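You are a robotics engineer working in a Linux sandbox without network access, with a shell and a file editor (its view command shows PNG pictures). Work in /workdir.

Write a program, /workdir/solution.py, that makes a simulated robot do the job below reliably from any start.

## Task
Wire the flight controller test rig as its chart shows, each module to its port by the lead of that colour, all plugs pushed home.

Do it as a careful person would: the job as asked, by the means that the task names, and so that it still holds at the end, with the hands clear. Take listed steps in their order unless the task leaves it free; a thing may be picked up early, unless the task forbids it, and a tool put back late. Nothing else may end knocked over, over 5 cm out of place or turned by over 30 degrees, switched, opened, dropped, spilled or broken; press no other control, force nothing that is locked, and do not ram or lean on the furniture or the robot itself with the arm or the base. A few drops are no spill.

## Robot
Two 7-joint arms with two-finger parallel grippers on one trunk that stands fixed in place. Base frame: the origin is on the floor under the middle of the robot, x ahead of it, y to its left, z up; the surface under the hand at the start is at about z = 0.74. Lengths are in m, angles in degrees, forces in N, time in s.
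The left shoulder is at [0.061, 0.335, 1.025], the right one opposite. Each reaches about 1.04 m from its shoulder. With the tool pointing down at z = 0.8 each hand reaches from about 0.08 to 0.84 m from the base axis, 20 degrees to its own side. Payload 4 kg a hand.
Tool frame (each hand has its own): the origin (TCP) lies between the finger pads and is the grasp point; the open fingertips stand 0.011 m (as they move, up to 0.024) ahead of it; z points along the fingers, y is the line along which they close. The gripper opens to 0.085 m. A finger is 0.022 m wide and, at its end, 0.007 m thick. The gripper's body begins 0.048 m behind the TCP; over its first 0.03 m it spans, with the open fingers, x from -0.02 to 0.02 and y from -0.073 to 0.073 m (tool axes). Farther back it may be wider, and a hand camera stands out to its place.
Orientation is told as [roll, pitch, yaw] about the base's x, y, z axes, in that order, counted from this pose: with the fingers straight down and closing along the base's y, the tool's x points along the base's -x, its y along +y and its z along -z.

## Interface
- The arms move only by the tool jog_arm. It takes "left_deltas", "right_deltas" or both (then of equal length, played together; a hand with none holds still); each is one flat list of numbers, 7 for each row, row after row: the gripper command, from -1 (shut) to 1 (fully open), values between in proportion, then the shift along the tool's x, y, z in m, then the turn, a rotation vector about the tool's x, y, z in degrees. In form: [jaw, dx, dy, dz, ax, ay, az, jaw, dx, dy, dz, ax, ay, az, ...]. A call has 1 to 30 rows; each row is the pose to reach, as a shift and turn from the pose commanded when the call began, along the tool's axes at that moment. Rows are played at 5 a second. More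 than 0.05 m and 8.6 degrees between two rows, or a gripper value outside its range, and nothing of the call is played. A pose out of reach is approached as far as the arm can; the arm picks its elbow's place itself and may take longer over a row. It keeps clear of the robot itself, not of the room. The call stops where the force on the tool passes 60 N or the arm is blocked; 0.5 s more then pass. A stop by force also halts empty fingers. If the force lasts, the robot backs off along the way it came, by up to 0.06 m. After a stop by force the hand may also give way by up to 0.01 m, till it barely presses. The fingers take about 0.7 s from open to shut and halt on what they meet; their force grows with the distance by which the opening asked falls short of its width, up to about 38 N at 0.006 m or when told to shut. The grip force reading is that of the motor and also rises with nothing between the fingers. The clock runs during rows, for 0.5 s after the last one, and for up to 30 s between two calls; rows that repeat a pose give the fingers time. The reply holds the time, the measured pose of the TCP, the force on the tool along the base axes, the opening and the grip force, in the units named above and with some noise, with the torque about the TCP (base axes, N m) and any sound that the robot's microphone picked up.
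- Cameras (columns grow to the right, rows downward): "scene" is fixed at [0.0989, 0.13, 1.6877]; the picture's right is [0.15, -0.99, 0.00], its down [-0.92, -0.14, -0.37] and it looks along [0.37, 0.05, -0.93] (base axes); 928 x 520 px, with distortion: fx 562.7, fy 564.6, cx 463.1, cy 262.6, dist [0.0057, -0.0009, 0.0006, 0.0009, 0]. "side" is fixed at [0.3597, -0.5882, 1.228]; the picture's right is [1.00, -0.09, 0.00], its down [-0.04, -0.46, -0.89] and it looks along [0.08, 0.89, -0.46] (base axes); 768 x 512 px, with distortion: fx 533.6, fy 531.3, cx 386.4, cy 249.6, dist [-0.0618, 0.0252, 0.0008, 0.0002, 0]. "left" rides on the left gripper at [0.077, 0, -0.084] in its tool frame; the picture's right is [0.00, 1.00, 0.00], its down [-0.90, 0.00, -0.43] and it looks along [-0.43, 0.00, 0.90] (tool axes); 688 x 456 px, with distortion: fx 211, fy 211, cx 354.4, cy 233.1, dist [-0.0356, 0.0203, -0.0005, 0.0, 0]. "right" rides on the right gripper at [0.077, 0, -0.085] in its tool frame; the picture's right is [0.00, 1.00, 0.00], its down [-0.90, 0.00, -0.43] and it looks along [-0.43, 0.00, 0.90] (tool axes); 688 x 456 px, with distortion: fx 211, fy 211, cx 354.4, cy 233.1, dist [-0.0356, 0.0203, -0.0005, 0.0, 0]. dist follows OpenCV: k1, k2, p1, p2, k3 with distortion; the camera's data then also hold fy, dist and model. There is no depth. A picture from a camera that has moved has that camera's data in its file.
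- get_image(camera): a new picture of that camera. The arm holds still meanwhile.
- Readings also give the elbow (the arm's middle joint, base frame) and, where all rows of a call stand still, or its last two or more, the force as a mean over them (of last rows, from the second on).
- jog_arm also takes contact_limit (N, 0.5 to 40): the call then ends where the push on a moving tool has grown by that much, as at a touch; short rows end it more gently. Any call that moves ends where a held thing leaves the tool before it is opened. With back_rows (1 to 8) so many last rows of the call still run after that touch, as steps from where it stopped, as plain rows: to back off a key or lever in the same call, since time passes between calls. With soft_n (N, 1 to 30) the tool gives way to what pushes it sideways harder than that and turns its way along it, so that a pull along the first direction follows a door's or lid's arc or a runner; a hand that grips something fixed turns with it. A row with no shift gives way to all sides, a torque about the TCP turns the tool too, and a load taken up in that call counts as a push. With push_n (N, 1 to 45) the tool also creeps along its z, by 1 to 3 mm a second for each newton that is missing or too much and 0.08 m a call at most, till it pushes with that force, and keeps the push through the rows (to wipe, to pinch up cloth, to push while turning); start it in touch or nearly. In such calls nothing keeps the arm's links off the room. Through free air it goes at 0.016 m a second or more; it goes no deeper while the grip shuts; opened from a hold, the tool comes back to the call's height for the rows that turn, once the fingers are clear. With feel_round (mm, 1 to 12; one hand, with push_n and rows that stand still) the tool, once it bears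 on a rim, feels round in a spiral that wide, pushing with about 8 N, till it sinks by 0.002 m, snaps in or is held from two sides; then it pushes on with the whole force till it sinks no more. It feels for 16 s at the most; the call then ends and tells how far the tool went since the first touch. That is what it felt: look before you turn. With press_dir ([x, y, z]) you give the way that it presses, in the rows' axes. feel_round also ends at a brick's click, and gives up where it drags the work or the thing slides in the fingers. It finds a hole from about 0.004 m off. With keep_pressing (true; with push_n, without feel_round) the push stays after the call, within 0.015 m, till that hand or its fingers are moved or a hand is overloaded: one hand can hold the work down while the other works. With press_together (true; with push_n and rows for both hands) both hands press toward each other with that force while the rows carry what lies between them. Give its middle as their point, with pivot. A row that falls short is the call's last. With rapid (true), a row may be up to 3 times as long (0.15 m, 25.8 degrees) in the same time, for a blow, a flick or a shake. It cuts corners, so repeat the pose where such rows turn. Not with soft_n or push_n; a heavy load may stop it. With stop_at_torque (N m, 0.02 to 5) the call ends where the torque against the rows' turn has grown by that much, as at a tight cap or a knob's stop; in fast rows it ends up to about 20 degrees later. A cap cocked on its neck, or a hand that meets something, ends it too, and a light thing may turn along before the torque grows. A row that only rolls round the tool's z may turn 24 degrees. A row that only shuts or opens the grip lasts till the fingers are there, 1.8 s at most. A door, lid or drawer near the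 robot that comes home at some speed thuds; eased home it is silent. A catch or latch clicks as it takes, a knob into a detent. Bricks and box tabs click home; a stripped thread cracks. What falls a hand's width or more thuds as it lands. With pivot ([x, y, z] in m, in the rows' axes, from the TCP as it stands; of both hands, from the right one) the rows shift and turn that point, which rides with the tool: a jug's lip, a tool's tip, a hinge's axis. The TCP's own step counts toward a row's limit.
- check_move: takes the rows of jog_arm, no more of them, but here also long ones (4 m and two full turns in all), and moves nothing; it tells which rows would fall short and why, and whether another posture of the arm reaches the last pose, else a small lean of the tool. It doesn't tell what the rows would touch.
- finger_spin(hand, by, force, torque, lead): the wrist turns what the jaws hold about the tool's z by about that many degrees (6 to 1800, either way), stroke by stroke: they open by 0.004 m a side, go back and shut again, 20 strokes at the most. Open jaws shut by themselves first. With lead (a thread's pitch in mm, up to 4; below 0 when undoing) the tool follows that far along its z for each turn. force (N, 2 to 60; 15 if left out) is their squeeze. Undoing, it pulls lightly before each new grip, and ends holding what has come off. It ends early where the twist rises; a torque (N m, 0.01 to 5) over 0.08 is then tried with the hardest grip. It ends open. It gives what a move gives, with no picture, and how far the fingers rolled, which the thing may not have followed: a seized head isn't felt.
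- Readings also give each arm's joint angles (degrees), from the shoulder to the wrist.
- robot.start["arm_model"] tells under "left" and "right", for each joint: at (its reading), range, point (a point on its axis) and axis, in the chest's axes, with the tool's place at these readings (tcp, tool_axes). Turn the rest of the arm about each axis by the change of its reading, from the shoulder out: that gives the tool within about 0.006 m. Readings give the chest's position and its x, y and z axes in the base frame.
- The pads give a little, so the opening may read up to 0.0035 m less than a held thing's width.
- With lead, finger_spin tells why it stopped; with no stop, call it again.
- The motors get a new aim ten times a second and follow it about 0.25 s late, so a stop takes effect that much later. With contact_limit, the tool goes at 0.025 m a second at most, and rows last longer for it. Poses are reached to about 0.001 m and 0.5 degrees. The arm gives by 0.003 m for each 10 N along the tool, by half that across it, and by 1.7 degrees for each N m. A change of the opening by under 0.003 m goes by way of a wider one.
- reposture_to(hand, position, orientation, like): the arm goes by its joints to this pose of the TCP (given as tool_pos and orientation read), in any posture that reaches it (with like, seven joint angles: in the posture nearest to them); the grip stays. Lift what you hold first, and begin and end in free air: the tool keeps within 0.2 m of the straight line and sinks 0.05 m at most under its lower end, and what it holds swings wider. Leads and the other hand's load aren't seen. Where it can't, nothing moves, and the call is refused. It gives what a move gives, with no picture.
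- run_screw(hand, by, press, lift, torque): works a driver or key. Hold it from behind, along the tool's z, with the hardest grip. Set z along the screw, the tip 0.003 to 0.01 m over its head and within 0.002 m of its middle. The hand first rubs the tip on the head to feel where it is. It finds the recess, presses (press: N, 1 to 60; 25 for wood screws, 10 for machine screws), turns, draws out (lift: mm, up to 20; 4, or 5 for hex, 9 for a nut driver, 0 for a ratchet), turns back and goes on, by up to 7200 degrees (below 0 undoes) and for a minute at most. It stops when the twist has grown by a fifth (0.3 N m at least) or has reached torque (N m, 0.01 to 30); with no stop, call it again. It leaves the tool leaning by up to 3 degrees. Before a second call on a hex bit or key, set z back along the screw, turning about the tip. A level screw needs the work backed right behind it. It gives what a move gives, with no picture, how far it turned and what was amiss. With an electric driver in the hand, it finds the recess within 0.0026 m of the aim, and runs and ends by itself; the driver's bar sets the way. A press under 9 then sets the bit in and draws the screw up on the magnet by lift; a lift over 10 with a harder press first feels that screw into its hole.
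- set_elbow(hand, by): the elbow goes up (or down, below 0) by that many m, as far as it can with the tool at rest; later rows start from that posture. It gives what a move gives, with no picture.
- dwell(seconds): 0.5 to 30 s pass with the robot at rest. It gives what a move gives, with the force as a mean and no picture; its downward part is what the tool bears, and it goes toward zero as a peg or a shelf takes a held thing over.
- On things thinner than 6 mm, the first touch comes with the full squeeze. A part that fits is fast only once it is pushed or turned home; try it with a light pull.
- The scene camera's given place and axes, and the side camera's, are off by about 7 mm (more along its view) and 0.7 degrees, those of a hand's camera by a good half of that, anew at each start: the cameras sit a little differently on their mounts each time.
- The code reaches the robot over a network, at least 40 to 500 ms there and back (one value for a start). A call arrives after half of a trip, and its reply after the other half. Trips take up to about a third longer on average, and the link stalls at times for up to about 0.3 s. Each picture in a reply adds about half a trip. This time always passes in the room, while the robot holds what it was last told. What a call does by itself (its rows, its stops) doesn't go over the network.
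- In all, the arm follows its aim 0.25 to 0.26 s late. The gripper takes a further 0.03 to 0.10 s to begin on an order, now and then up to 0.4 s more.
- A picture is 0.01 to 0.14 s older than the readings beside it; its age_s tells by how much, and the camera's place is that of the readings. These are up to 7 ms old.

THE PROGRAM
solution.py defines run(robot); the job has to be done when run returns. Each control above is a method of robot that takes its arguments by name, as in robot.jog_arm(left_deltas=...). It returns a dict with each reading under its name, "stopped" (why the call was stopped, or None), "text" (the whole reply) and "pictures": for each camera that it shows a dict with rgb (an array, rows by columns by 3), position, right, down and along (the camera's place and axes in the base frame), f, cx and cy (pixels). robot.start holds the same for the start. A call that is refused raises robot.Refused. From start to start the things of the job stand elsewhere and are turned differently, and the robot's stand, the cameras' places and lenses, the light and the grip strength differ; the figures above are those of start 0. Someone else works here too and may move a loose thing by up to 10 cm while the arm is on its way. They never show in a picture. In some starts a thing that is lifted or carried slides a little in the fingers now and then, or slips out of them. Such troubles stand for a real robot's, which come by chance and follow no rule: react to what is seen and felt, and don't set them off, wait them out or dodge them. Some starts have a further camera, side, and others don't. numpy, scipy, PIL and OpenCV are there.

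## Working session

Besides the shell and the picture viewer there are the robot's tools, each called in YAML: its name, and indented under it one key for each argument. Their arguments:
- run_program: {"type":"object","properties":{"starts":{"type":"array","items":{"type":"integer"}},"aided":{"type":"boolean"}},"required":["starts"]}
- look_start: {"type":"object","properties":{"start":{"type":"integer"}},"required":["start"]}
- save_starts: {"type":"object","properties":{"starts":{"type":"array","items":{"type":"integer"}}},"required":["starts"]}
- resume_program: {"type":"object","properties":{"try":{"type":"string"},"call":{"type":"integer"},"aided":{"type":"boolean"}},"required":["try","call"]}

Start 0 reads:
clock: 0.0
left_tool_pos: [0.4306, 0.4015, 1.0696]
left_orientation: [0.0, 0.0, 0.0]
left_ft_force: [-1.1, 0.7, 0.2]
left_moment: [0.0, -0.02, 0.03]
left_grip_width: 0.0852
left_grasp_force: 0.1
left_joint angles: [12.9, 9.7, 28.9, 92.5, -4.7, 79.1, -163.4]
left_elbow: [0.1343, 0.3202, 1.438]
right_tool_pos: [0.376, -0.0052, 1.1005]
right_orientation: [0.0, -0.1, 0.1]
right_ft_force: [-0.3, 0.9, -0.1]
right_moment: [0.0, 0.0, -0.01]
right_grip_width: 0.0851
right_grasp_force: 0.1
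right_joint angles: [46.8, 19.2, 1.8, 73.0, -0.6, 87.7, 135.0]
right_elbow: [0.1589, -0.2333, 1.4235]
chest position: [0.0, 0.0001, 1.0249]
chest axes: [[1.0, 0.0004, 0.0], [-0.0004, 1.0, 0.0], [0.0, 0.0, 1.0]]
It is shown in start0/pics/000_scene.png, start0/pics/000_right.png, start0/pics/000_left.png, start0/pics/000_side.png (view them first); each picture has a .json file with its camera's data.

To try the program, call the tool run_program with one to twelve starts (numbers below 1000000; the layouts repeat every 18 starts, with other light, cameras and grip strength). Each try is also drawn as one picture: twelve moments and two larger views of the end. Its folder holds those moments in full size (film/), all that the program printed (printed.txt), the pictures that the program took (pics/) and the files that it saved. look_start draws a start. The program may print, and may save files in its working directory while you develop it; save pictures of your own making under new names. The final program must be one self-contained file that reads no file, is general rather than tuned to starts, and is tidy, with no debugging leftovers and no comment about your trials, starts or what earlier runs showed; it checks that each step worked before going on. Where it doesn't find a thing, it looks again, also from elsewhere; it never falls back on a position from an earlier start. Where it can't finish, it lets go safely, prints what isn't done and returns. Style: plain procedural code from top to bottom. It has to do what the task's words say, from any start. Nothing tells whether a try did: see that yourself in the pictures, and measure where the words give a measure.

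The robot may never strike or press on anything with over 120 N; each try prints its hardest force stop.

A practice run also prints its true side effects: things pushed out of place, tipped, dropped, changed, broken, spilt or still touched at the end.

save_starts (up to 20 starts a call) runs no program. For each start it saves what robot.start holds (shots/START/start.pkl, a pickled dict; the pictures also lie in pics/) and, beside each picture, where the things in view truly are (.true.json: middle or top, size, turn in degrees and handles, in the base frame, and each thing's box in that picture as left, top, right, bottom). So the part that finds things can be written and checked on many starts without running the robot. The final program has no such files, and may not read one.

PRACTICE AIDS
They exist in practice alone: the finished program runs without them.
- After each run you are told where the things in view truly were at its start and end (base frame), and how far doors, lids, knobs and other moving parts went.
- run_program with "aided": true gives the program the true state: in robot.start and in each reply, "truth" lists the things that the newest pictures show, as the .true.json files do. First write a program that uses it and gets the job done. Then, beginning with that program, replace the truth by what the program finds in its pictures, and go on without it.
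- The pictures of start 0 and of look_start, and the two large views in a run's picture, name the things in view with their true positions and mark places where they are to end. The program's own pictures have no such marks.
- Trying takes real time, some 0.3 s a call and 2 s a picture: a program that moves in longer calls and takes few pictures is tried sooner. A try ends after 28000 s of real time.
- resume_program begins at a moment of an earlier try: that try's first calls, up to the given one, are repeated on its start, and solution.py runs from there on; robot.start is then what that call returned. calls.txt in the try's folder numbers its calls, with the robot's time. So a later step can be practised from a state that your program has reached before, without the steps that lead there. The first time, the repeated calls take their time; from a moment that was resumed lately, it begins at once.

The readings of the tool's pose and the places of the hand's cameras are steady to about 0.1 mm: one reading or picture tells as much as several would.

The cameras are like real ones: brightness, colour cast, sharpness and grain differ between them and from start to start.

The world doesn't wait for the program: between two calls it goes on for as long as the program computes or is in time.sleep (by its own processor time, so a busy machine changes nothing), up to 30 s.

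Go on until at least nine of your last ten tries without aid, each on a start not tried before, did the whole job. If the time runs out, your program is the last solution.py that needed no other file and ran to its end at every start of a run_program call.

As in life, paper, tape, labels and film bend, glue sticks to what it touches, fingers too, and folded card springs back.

```bash
cd /workdir; ls -laR . | head -50; cat start0/pics/*.json; nproc; free -g; python3 -c "import cv2, scipy, numpy; print(cv2.__version__, scipy.__version__, numpy.__version__)"
```

```text
.:
total 16
drwxr-xr-x  4 agent agent 4096 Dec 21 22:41 .
drwxr-xr-x 22 root  root  4096 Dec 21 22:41 ..
drwxr-xr-x  2 agent agent 4096 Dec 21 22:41 pics
drwxr-xr-x  3 agent agent 4096 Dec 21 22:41 start0

./pics:
total 8
drwxr-xr-x 2 agent agent 4096 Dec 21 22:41 .
drwxr-xr-x 4 agent agent 4096 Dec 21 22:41 ..

./start0:
total 12
drwxr-xr-x 3 agent agent 4096 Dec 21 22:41 .
drwxr-xr-x 4 agent agent 4096 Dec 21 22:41 ..
drwxr-xr-x 2 agent agent 4096 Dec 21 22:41 pics

./start0/pics:
total 1868
drwxr-xr-x 2 agent agent   4096 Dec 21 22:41 .
drwxr-xr-x 3 agent agent   4096 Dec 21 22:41 ..
-rw-r--r-- 1 agent agent    269 Jan  1  1970 000_left.json
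-rw-r--r-- 1 agent agent 394560 Jan  1  1970 000_left.png
-rw-r--r-- 1 agent agent    271 Jan  1  1970 000_right.json
-rw-r--r-- 1 agent agent 397878 Jan  1  1970 000_right.png
-rw-r--r-- 1 agent agent    274 Jan  1  1970 000_scene.json
-rw-r--r-- 1 agent agent 596120 Jan  1  1970 000_scene.png
-rw-r--r-- 1 agent agent    275 Jan  1  1970 000_side.json
-rw-r--r-- 1 agent agent 490230 Jan  1  1970 000_side.png
{"position": [0.3537, 0.4014, 1.1541], "right": [-0.0011, 1.0, 0.0006], "down": [0.9024, 0.0007, 0.4309], "along": [0.4309, 0.001, -0.9024], "f": 211.0, "cx": 354.4, "cy": 233.1, "fy": 211.0, "dist": [-0.0356, 0.0203, -0.0005, 0.0, 0], "model": "radial", "age_s": 0.03}{"position": [0.2993, -0.005, 1.1855], "right": [-0.0024, 1.0, 0.0013], "down": [0.9022, 0.0016, 0.4313], "along": [0.4313, 0.0023, -0.9022], "f": 211.0, "cx": 354.4, "cy": 233.1, "fy": 211.0, "dist": [-0.0356, 0.0203, -0.0005, 0.0, 0], "model": "radial", "age_s": 0.033}{"position": [0.0989, 0.13, 1.6877], "right": [0.1465, -0.9892, 0.0], "down": [-0.9176, -0.1359, -0.3736], "along": [0.3696, 0.0547, -0.9276], "f": 562.7, "cx": 463.1, "cy": 262.6, "fy": 564.6, "dist": [0.0057, -0.0009, 0.0006, 0.0009, 0], "model": "radial", "age_s": 0.031}{"position": [0.3597, -0.5882, 1.228], "right": [0.996, -0.0897, 0.0], "down": [-0.0411, -0.4567, -0.8887], "along": [0.0797, 0.8851, -0.4585], "f": 533.6, "cx": 386.4, "cy": 249.6, "fy": 531.3, "dist": [-0.0618, 0.0252, 0.0008, 0.0002, 0], "model": "radial", "age_s": 0.024}2
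               total        used        free      shared  buff/cache   available
Mem:               3           0           3           0           0           3
Swap:              0           0           0
4.12.0 1.16.1 2.3.5
```

View /workdir/start0/pics/000_scene.png

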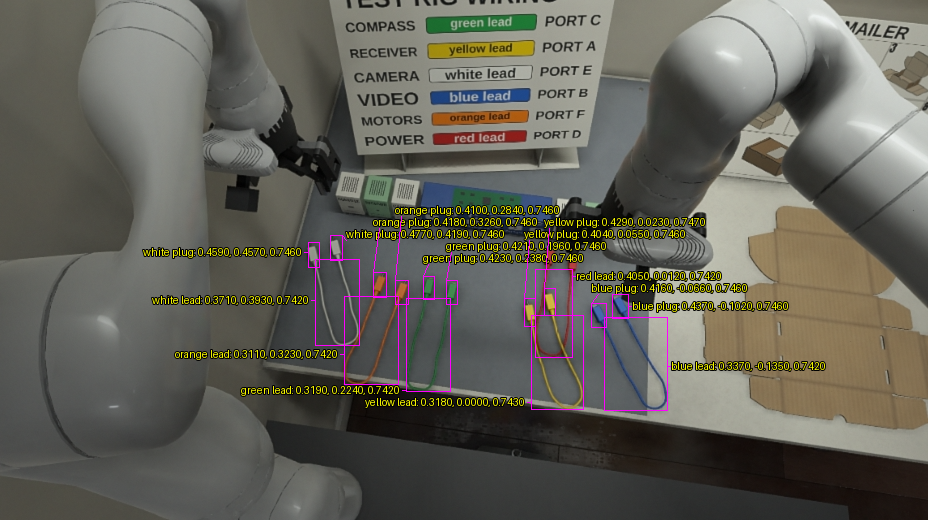

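View /workdir/start0/pics/000_right.png

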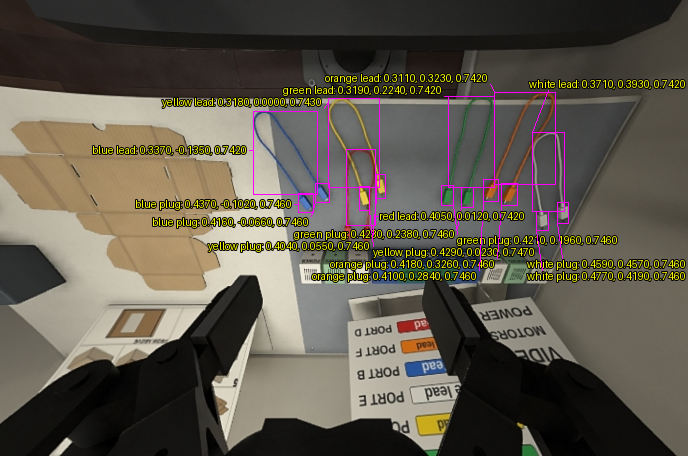

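View /workdir/start0/pics/000_left.png

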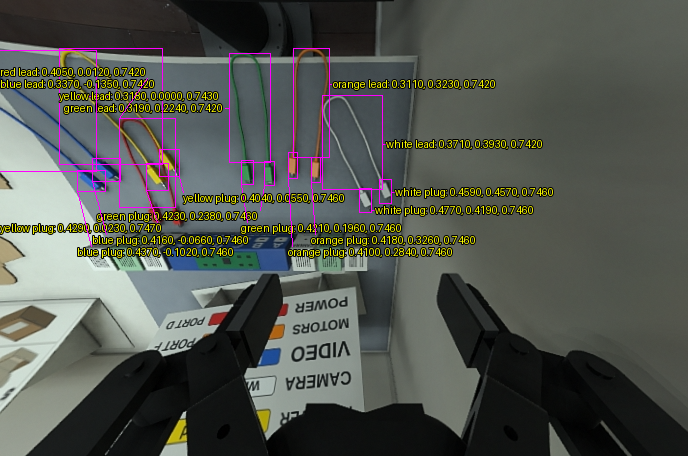

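View /workdir/start0/pics/000_side.png

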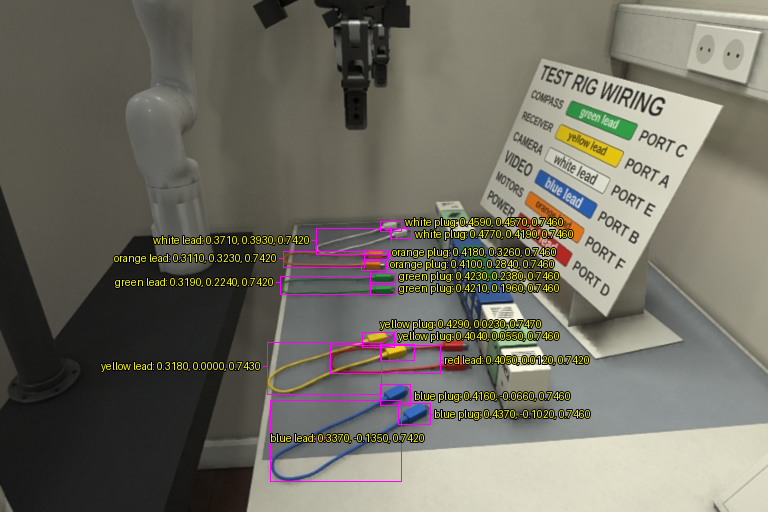

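save_starts:
  starts: [0,1,2,3,4,5,6,7,8,9,10,11,12,13,14,15,16,17]

```text
shots/0: start.pkl, pics/000_scene.true.json, pics/000_right.true.json, pics/000_left.true.json, pics/000_side.true.json
shots/1: start.pkl, pics/000_scene.true.json, pics/000_right.true.json, pics/000_left.true.json, pics/000_side.true.json
shots/2: start.pkl, pics/000_scene.true.json, pics/000_right.true.json, pics/000_left.true.json, pics/000_side.true.json
shots/3: start.pkl, pics/000_scene.true.json, pics/000_right.true.json, pics/000_left.true.json, pics/000_side.true.json
shots/4: start.pkl, pics/000_scene.true.json, pics/000_right.true.json, pics/000_left.true.json, pics/000_side.true.json
shots/5: start.pkl, pics/000_scene.true.json, pics/000_right.true.json, pics/000_left.true.json, pics/000_side.true.json
shots/6: start.pkl, pics/000_scene.true.json, pics/000_right.true.json, pics/000_left.true.json, pics/000_side.true.json
shots/7: start.pkl, pics/000_scene.true.json, pics/000_right.true.json, pics/000_left.true.json, pics/000_side.true.json
shots/8: start.pkl, pics/000_scene.true.json, pics/000_right.true.json, pics/000_left.true.json, pics/000_side.true.json
shots/9: start.pkl, pics/000_scene.true.json, pics/000_right.true.json, pics/000_left.true.json, pics/000_side.true.json
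shots/10: start.pkl, pics/000_scene.true.json, pics/000_right.true.json, pics/000_left.true.json, pics/000_side.true.json
shots/11: start.pkl, pics/000_scene.true.json, pics/000_right.true.json, pics/000_left.true.json, pics/000_side.true.json
shots/12: start.pkl, pics/000_scene.true.json, pics/000_right.true.json, pics/000_left.true.json, pics/000_side.true.json
shots/13: start.pkl, pics/000_scene.true.json, pics/000_right.true.json, pics/000_left.true.json, pics/000_side.true.json
shots/14: start.pkl, pics/000_scene.true.json, pics/000_right.true.json, pics/000_left.true.json, pics/000_side.true.json
shots/15: start.pkl, pics/000_scene.true.json, pics/000_right.true.json, pics/000_left.true.json, pics/000_side.true.json
shots/16: start.pkl, pics/000_scene.true.json, pics/000_right.true.json, pics/000_left.true.json, pics/000_side.true.json
shots/17: start.pkl, pics/000_scene.true.json, pics/000_right.true.json, pics/000_left.true.json, pics/000_side.true.json
```

```bash
cd /workdir; ls shots/0 shots/0/pics; cat shots/0/pics/000_scene.true.json; python3 -c "
import pickle
d=pickle.load(open('shots/0/start.pkl','rb'))
for k,v in d.items():
    if k=='pictures':
        for c,p in v.items(): print(c,{a:(b if a!='rgb' else b.shape) for a,b in p.items()})
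    else: print(k,repr(v))
"
```

```text
shots/0:
pics
start.pkl

shots/0/pics:
000_left.json
000_left.png
000_left.true.json
000_right.json
000_right.png
000_right.true.json
000_scene.json
000_scene.png
000_scene.true.json
000_side.json
000_side.png
000_side.true.json
{"time_s": 0.0, "things": [{"name": "green lead", "centre": [0.319, 0.224, 0.742], "corners": [[0.251, 0.21, 0.742], [0.401, 0.197, 0.746], [0.404, 0.239, 0.746], [0.251, 0.243, 0.742]], "top_z": 0.746, "box": [406, 298, 450, 391]}, {"name": "green plug", "centre": [0.423, 0.238, 0.746], "size": [0.014, 0.013, 0.044], "yaw": -94.0, "tilt": 90, "foot_top_z": [0.74, 0.753], "box": [423, 276, 434, 299]}, {"name": "green plug", "centre": [0.421, 0.196, 0.746], "size": [0.014, 0.013, 0.044], "yaw": -94.0, "tilt": 90, "foot_top_z": [0.74, 0.753], "box": [446, 280, 457, 304]}, {"name": "yellow lead", "centre": [0.318, 0.0, 0.743], "corners": [[0.252, -0.014, 0.742], [0.265, -0.043, 0.742], [0.406, 0.015, 0.747], [0.381, 0.049, 0.746]], "top_z": 0.747, "box": [531, 315, 583, 409]}, {"name": "yellow plug", "centre": [0.404, 0.055, 0.746], "size": [0.014, 0.013, 0.051], "yaw": -73.0, "tilt": 90, "foot_top_z": [0.74, 0.753], "box": [524, 298, 535, 326]}, {"name": "yellow plug", "centre": [0.429, 0.023, 0.747], "size": [0.014, 0.013, 0.051], "yaw": -72.0, "tilt": 90, "foot_top_z": [0.74, 0.753], "box": [544, 288, 555, 315]}, {"name": "white lead", "centre": [0.371, 0.393, 0.742], "corners": [[0.302, 0.376, 0.742], [0.318, 0.347, 0.742], [0.456, 0.409, 0.746], [0.438, 0.447, 0.746]], "top_z": 0.746, "box": [315, 259, 359, 345]}, {"name": "white plug", "centre": [0.459, 0.457, 0.746], "size": [0.014, 0.013, 0.051], "yaw": -65.0, "tilt": 90, "foot_top_z": [0.74, 0.753], "box": [308, 242, 319, 267]}, {"name": "white plug",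 "centre": [0.477, 0.419, 0.746], "size": [0.014, 0.013, 0.051], "yaw": -65.0, "tilt": 90, "foot_top_z": [0.74, 0.753], "box": [330, 235, 342, 260]}, {"name": "blue lead", "centre": [0.337, -0.135, 0.742], "corners": [[0.269, -0.157, 0.742], [0.284, -0.183, 0.742], [0.42, -0.112, 0.746], [0.399, -0.075, 0.746]], "top_z": 0.746, "box": [604, 317, 667, 410]}, {"name": "blue plug", "centre": [0.416, -0.066, 0.746], "size": [0.014, 0.013, 0.044], "yaw": -60.0, "tilt": 90, "foot_top_z": [0.74, 0.753], "box": [591, 303, 606, 327]}, {"name": "blue plug", "centre": [0.437, -0.102, 0.746], "size": [0.014, 0.013, 0.044], "yaw": -60.0, "tilt": 90, "foot_top_z": [0.74, 0.753], "box": [612, 294, 628, 318]}, {"name": "orange lead", "centre": [0.311, 0.323, 0.742], "corners": [[0.244, 0.319, 0.742], [0.389, 0.288, 0.746], [0.397, 0.329, 0.746], [0.249, 0.351, 0.742]], "top_z": 0.746, "box": [344, 296, 398, 384]}, {"name": "orange plug", "centre": [0.418, 0.326, 0.746], "size": [0.014, 0.013, 0.046], "yaw": -100.0, "tilt": 90, "foot_top_z": [0.74, 0.753], "box": [373, 272, 386, 297]}, {"name": "orange plug", "centre": [0.41, 0.284, 0.746], "size": [0.014, 0.013, 0.046], "yaw": -100.0, "tilt": 90, "foot_top_z": [0.74, 0.753], "box": [395, 280, 408, 304]}, {"name": "red lead", "centre": [0.405, 0.012, 0.742], "corners": [[0.337, -0.002, 0.742], [0.486, -0.013, 0.746], [0.49, 0.031, 0.746], [0.341, 0.031, 0.742]], "top_z": 0.746, "box": [535, 269, 572, 357]}]}stopped None
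text 'clock: 0.0\nleft_tool_pos: [0.4306, 0.4015, 1.0696]\nleft_orientation: [0.0, 0.0, 0.0]\nleft_ft_force: [-1.1, 0.7, 0.2]\nleft_moment: [0.0, -0.02, 0.03]\nleft_grip_width: 0.0852\nleft_grasp_force: 0.1\nleft_joint angles: [12.9, 9.7, 28.9, 92.5, -4.7, 79.1, -163.4]\nleft_elbow: [0.1343, 0.3202, 1.438]\nright_tool_pos: [0.376, -0.0052, 1.1005]\nright_orientation: [0.0, -0.1, 0.1]\nright_ft_force: [-0.3, 0.9, -0.1]\nright_moment: [0.0, 0.0, -0.01]\nright_grip_width: 0.0851\nright_grasp_force: 0.1\nright_joint angles: [46.8, 19.2, 1.8, 73.0, -0.6, 87.7, 135.0]\nright_elbow: [0.1589, -0.2333, 1.4235]\nchest position: [0.0, 0.0001, 1.0249]\nchest axes: [[1.0, 0.0004, 0.0], [-0.0004, 1.0, 0.0], [0.0, 0.0, 1.0]]'
clock 0.0
left_tool_pos [0.4306, 0.4015, 1.0696]
left_orientation [0.0, 0.0, 0.0]
left_ft_force [-1.1, 0.7, 0.2]
left_moment [0.0, -0.02, 0.03]
left_grip_width 0.0852
left_grasp_force 0.1
left_joint angles [12.9, 9.7, 28.9, 92.5, -4.7, 79.1, -163.4]
left_elbow [0.1343, 0.3202, 1.438]
right_tool_pos [0.376, -0.0052, 1.1005]
right_orientation [0.0, -0.1, 0.1]
right_ft_force [-0.3, 0.9, -0.1]
right_moment [0.0, 0.0, -0.01]
right_grip_width 0.0851
right_grasp_force 0.1
right_joint angles [46.8, 19.2, 1.8, 73.0, -0.6, 87.7, 135.0]
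right_elbow [0.1589, -0.2333, 1.4235]
chest position [0.0, 0.0001, 1.0249]
chest axes [[1.0, 0.0004, 0.0], [-0.0004, 1.0, 0.0], [0.0, 0.0, 1.0]]
scene {'position': array([0.0989, 0.13  , 1.6877]), 'right': array([ 0.1465, -0.9892,  0.    ]), 'down': array([-0.9176, -0.1359, -0.3736]), 'along': array([ 0.3696,  0.0547, -0.9276]), 'f': 562.7, 'cx': 463.1, 'cy': 262.6, 'fy': 564.6, 'dist': array([ 0.0057, -0.0009,  0.0006,  0.0009,  0.    ]), 'model': 'radial', 'age_s': 0.031, 'rgb': (520, 928, 3)}
right {'position': array([ 0.2993, -0.005 ,  1.1855]), 'right': array([-0.0024,  1.    ,  0.0013]), 'down': array([0.9022, 0.0016, 0.4313]), 'along': array([ 0.4313,  0.0023, -0.9022]), 'f': 211.0, 'cx': 354.4, 'cy': 233.1, 'fy': 211.0, 'dist': array([-0.0356,  0.0203, -0.0005,  0.    ,  0.    ]), 'model': 'radial', 'age_s': 0.033, 'rgb': (456, 688, 3)}
left {'position': array([0.3537, 0.4014, 1.1541]), 'right': array([-1.1e-03,  1.0e+00,  6.0e-04]), 'down': array([9.024e-01, 7.000e-04, 4.309e-01]), 'along': array([ 0.4309,  0.001 , -0.9024]), 'f': 211.0, 'cx': 354.4, 'cy': 233.1, 'fy': 211.0, 'dist': array([-0.0356,  0.0203, -0.0005,  0.    ,  0.    ]), 'model': 'radial', 'age_s': 0.03, 'rgb': (456, 688, 3)}
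side {'position': array([ 0.3597, -0.5882,  1.228 ]), 'right': array([ 0.996 , -0.0897,  0.    ]), 'down': array([-0.0411, -0.4567, -0.8887]), 'along': array([ 0.0797,  0.8851, -0.4585]), 'f': 533.6, 'cx': 386.4, 'cy': 249.6, 'fy': 531.3, 'dist': array([-0.0618,  0.0252,  0.0008,  0.0002,  0.    ]), 'model': 'radial', 'age_s': 0.024, 'rgb': (512, 768, 3)}
arm_model {'left': {'at': [12.87, 9.65, 28.94, 92.46, -4.74, 79.1, -163.39], 'range': [[-175.0, 175.0], [-126.0, 126.0], [-175.0, 175.0], [2.0, 145.0], [-175.0, 175.0], [-117.0, 117.0], [-175.0, 175.0]], 'point': [[0.06, 0.33, -0.1284], [0.0612, 0.3352, 0.0], [0.097, 0.3336, 0.2074], [0.1331, 0.3196, 0.4143], [0.3309, 0.3721, 0.3744], [0.4307, 0.4017, 0.3544], [0.4307, 0.4015, 0.1869]], 'axis': [[0.0, 0.0, -1.0], [0.2227, 0.9749, 0.0], [0.1634, -0.0373, 0.9858], [-0.2702, 0.9594, 0.0811], [0.9409, 0.281, -0.189], [-0.2861, 0.9582, 0.0], [0.0001, 0.0, -1.0]], 'slides': [False, False, False, False, False, False, False], 'tcp': [0.4308, 0.4015, 0.0449], 'tool_axes': [[-1.0, -0.0003, -0.0001], [-0.0003, 1.0, 0.0], [0.0001, 0.0, -1.0]]}, 'right': {'at': [46.8, 19.18, 1.81, 73.02, -0.58, 87.75, 134.99], 'range': [[-175.0, 175.0], [-126.0, 126.0], [-175.0, 175.0], [2.0, 145.0], [-175.0, 175.0], [-117.0, 117.0], [-175.0, 175.0]], 'point': [[0.06, -0.33, -0.1284], [0.0639, -0.3337, 0.0], [0.1159, -0.2877, 0.1987], [0.1587, -0.2328, 0.3973], [0.3013, -0.0808, 0.3893], [0.3759, -0.0057, 0.3852], [0.3759, -0.0055, 0.2178]], 'axis': [[0.0, 0.0, 1.0], [-0.729, 0.6845, 0.0], [-0.2249, -0.2395, -0.9445], [-0.7082, 0.7059, -0.0104], [-0.7057, -0.7075, 0.0383], [-0.708, 0.7062, -0.0003], [-0.0009, -0.0005, 1.0]], 'slides': [False, False, False, False, False, False, False], 'tcp': [0.376, -0.0054, 0.0757], 'tool_axes': [[-1.0, -0.0012, -0.0009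], [-0.0012, 1.0, 0.0005], [0.0009, 0.0005, -1.0]]}}
```

View /workdir/shots/0/pics/000_scene.png

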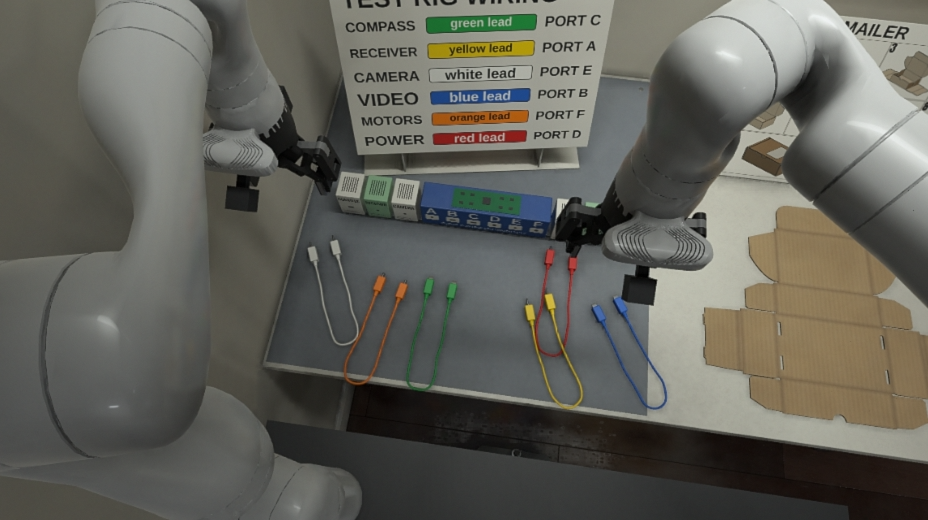

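```bash
cd /workdir; mkdir -p tmp; python3 -c "
import cv2, numpy as np
for g in range(3):
    ims=[cv2.imread(f'shots/{s}/pics/000_scene.png') for s in range(g*6,g*6+6)]
    print([i.shape for i in ims])
    ims=[cv2.resize(i,(928,520)) for i in ims]
    cv2.imwrite(f'tmp/m{g}.png',np.vstack([np.hstack(ims[i:i+2]) for i in (0,2,4)]))
"
```

```text
[(520, 928, 3), (520, 928, 3), (520, 928, 3), (520, 928, 3), (520, 928, 3), (520, 928, 3)]
[(520, 928, 3), (520, 928, 3), (520, 928, 3), (520, 928, 3), (520, 928, 3), (520, 928, 3)]
[(520, 928, 3), (520, 928, 3), (520, 928, 3), (520, 928, 3), (520, 928, 3), (520, 928, 3)]
```

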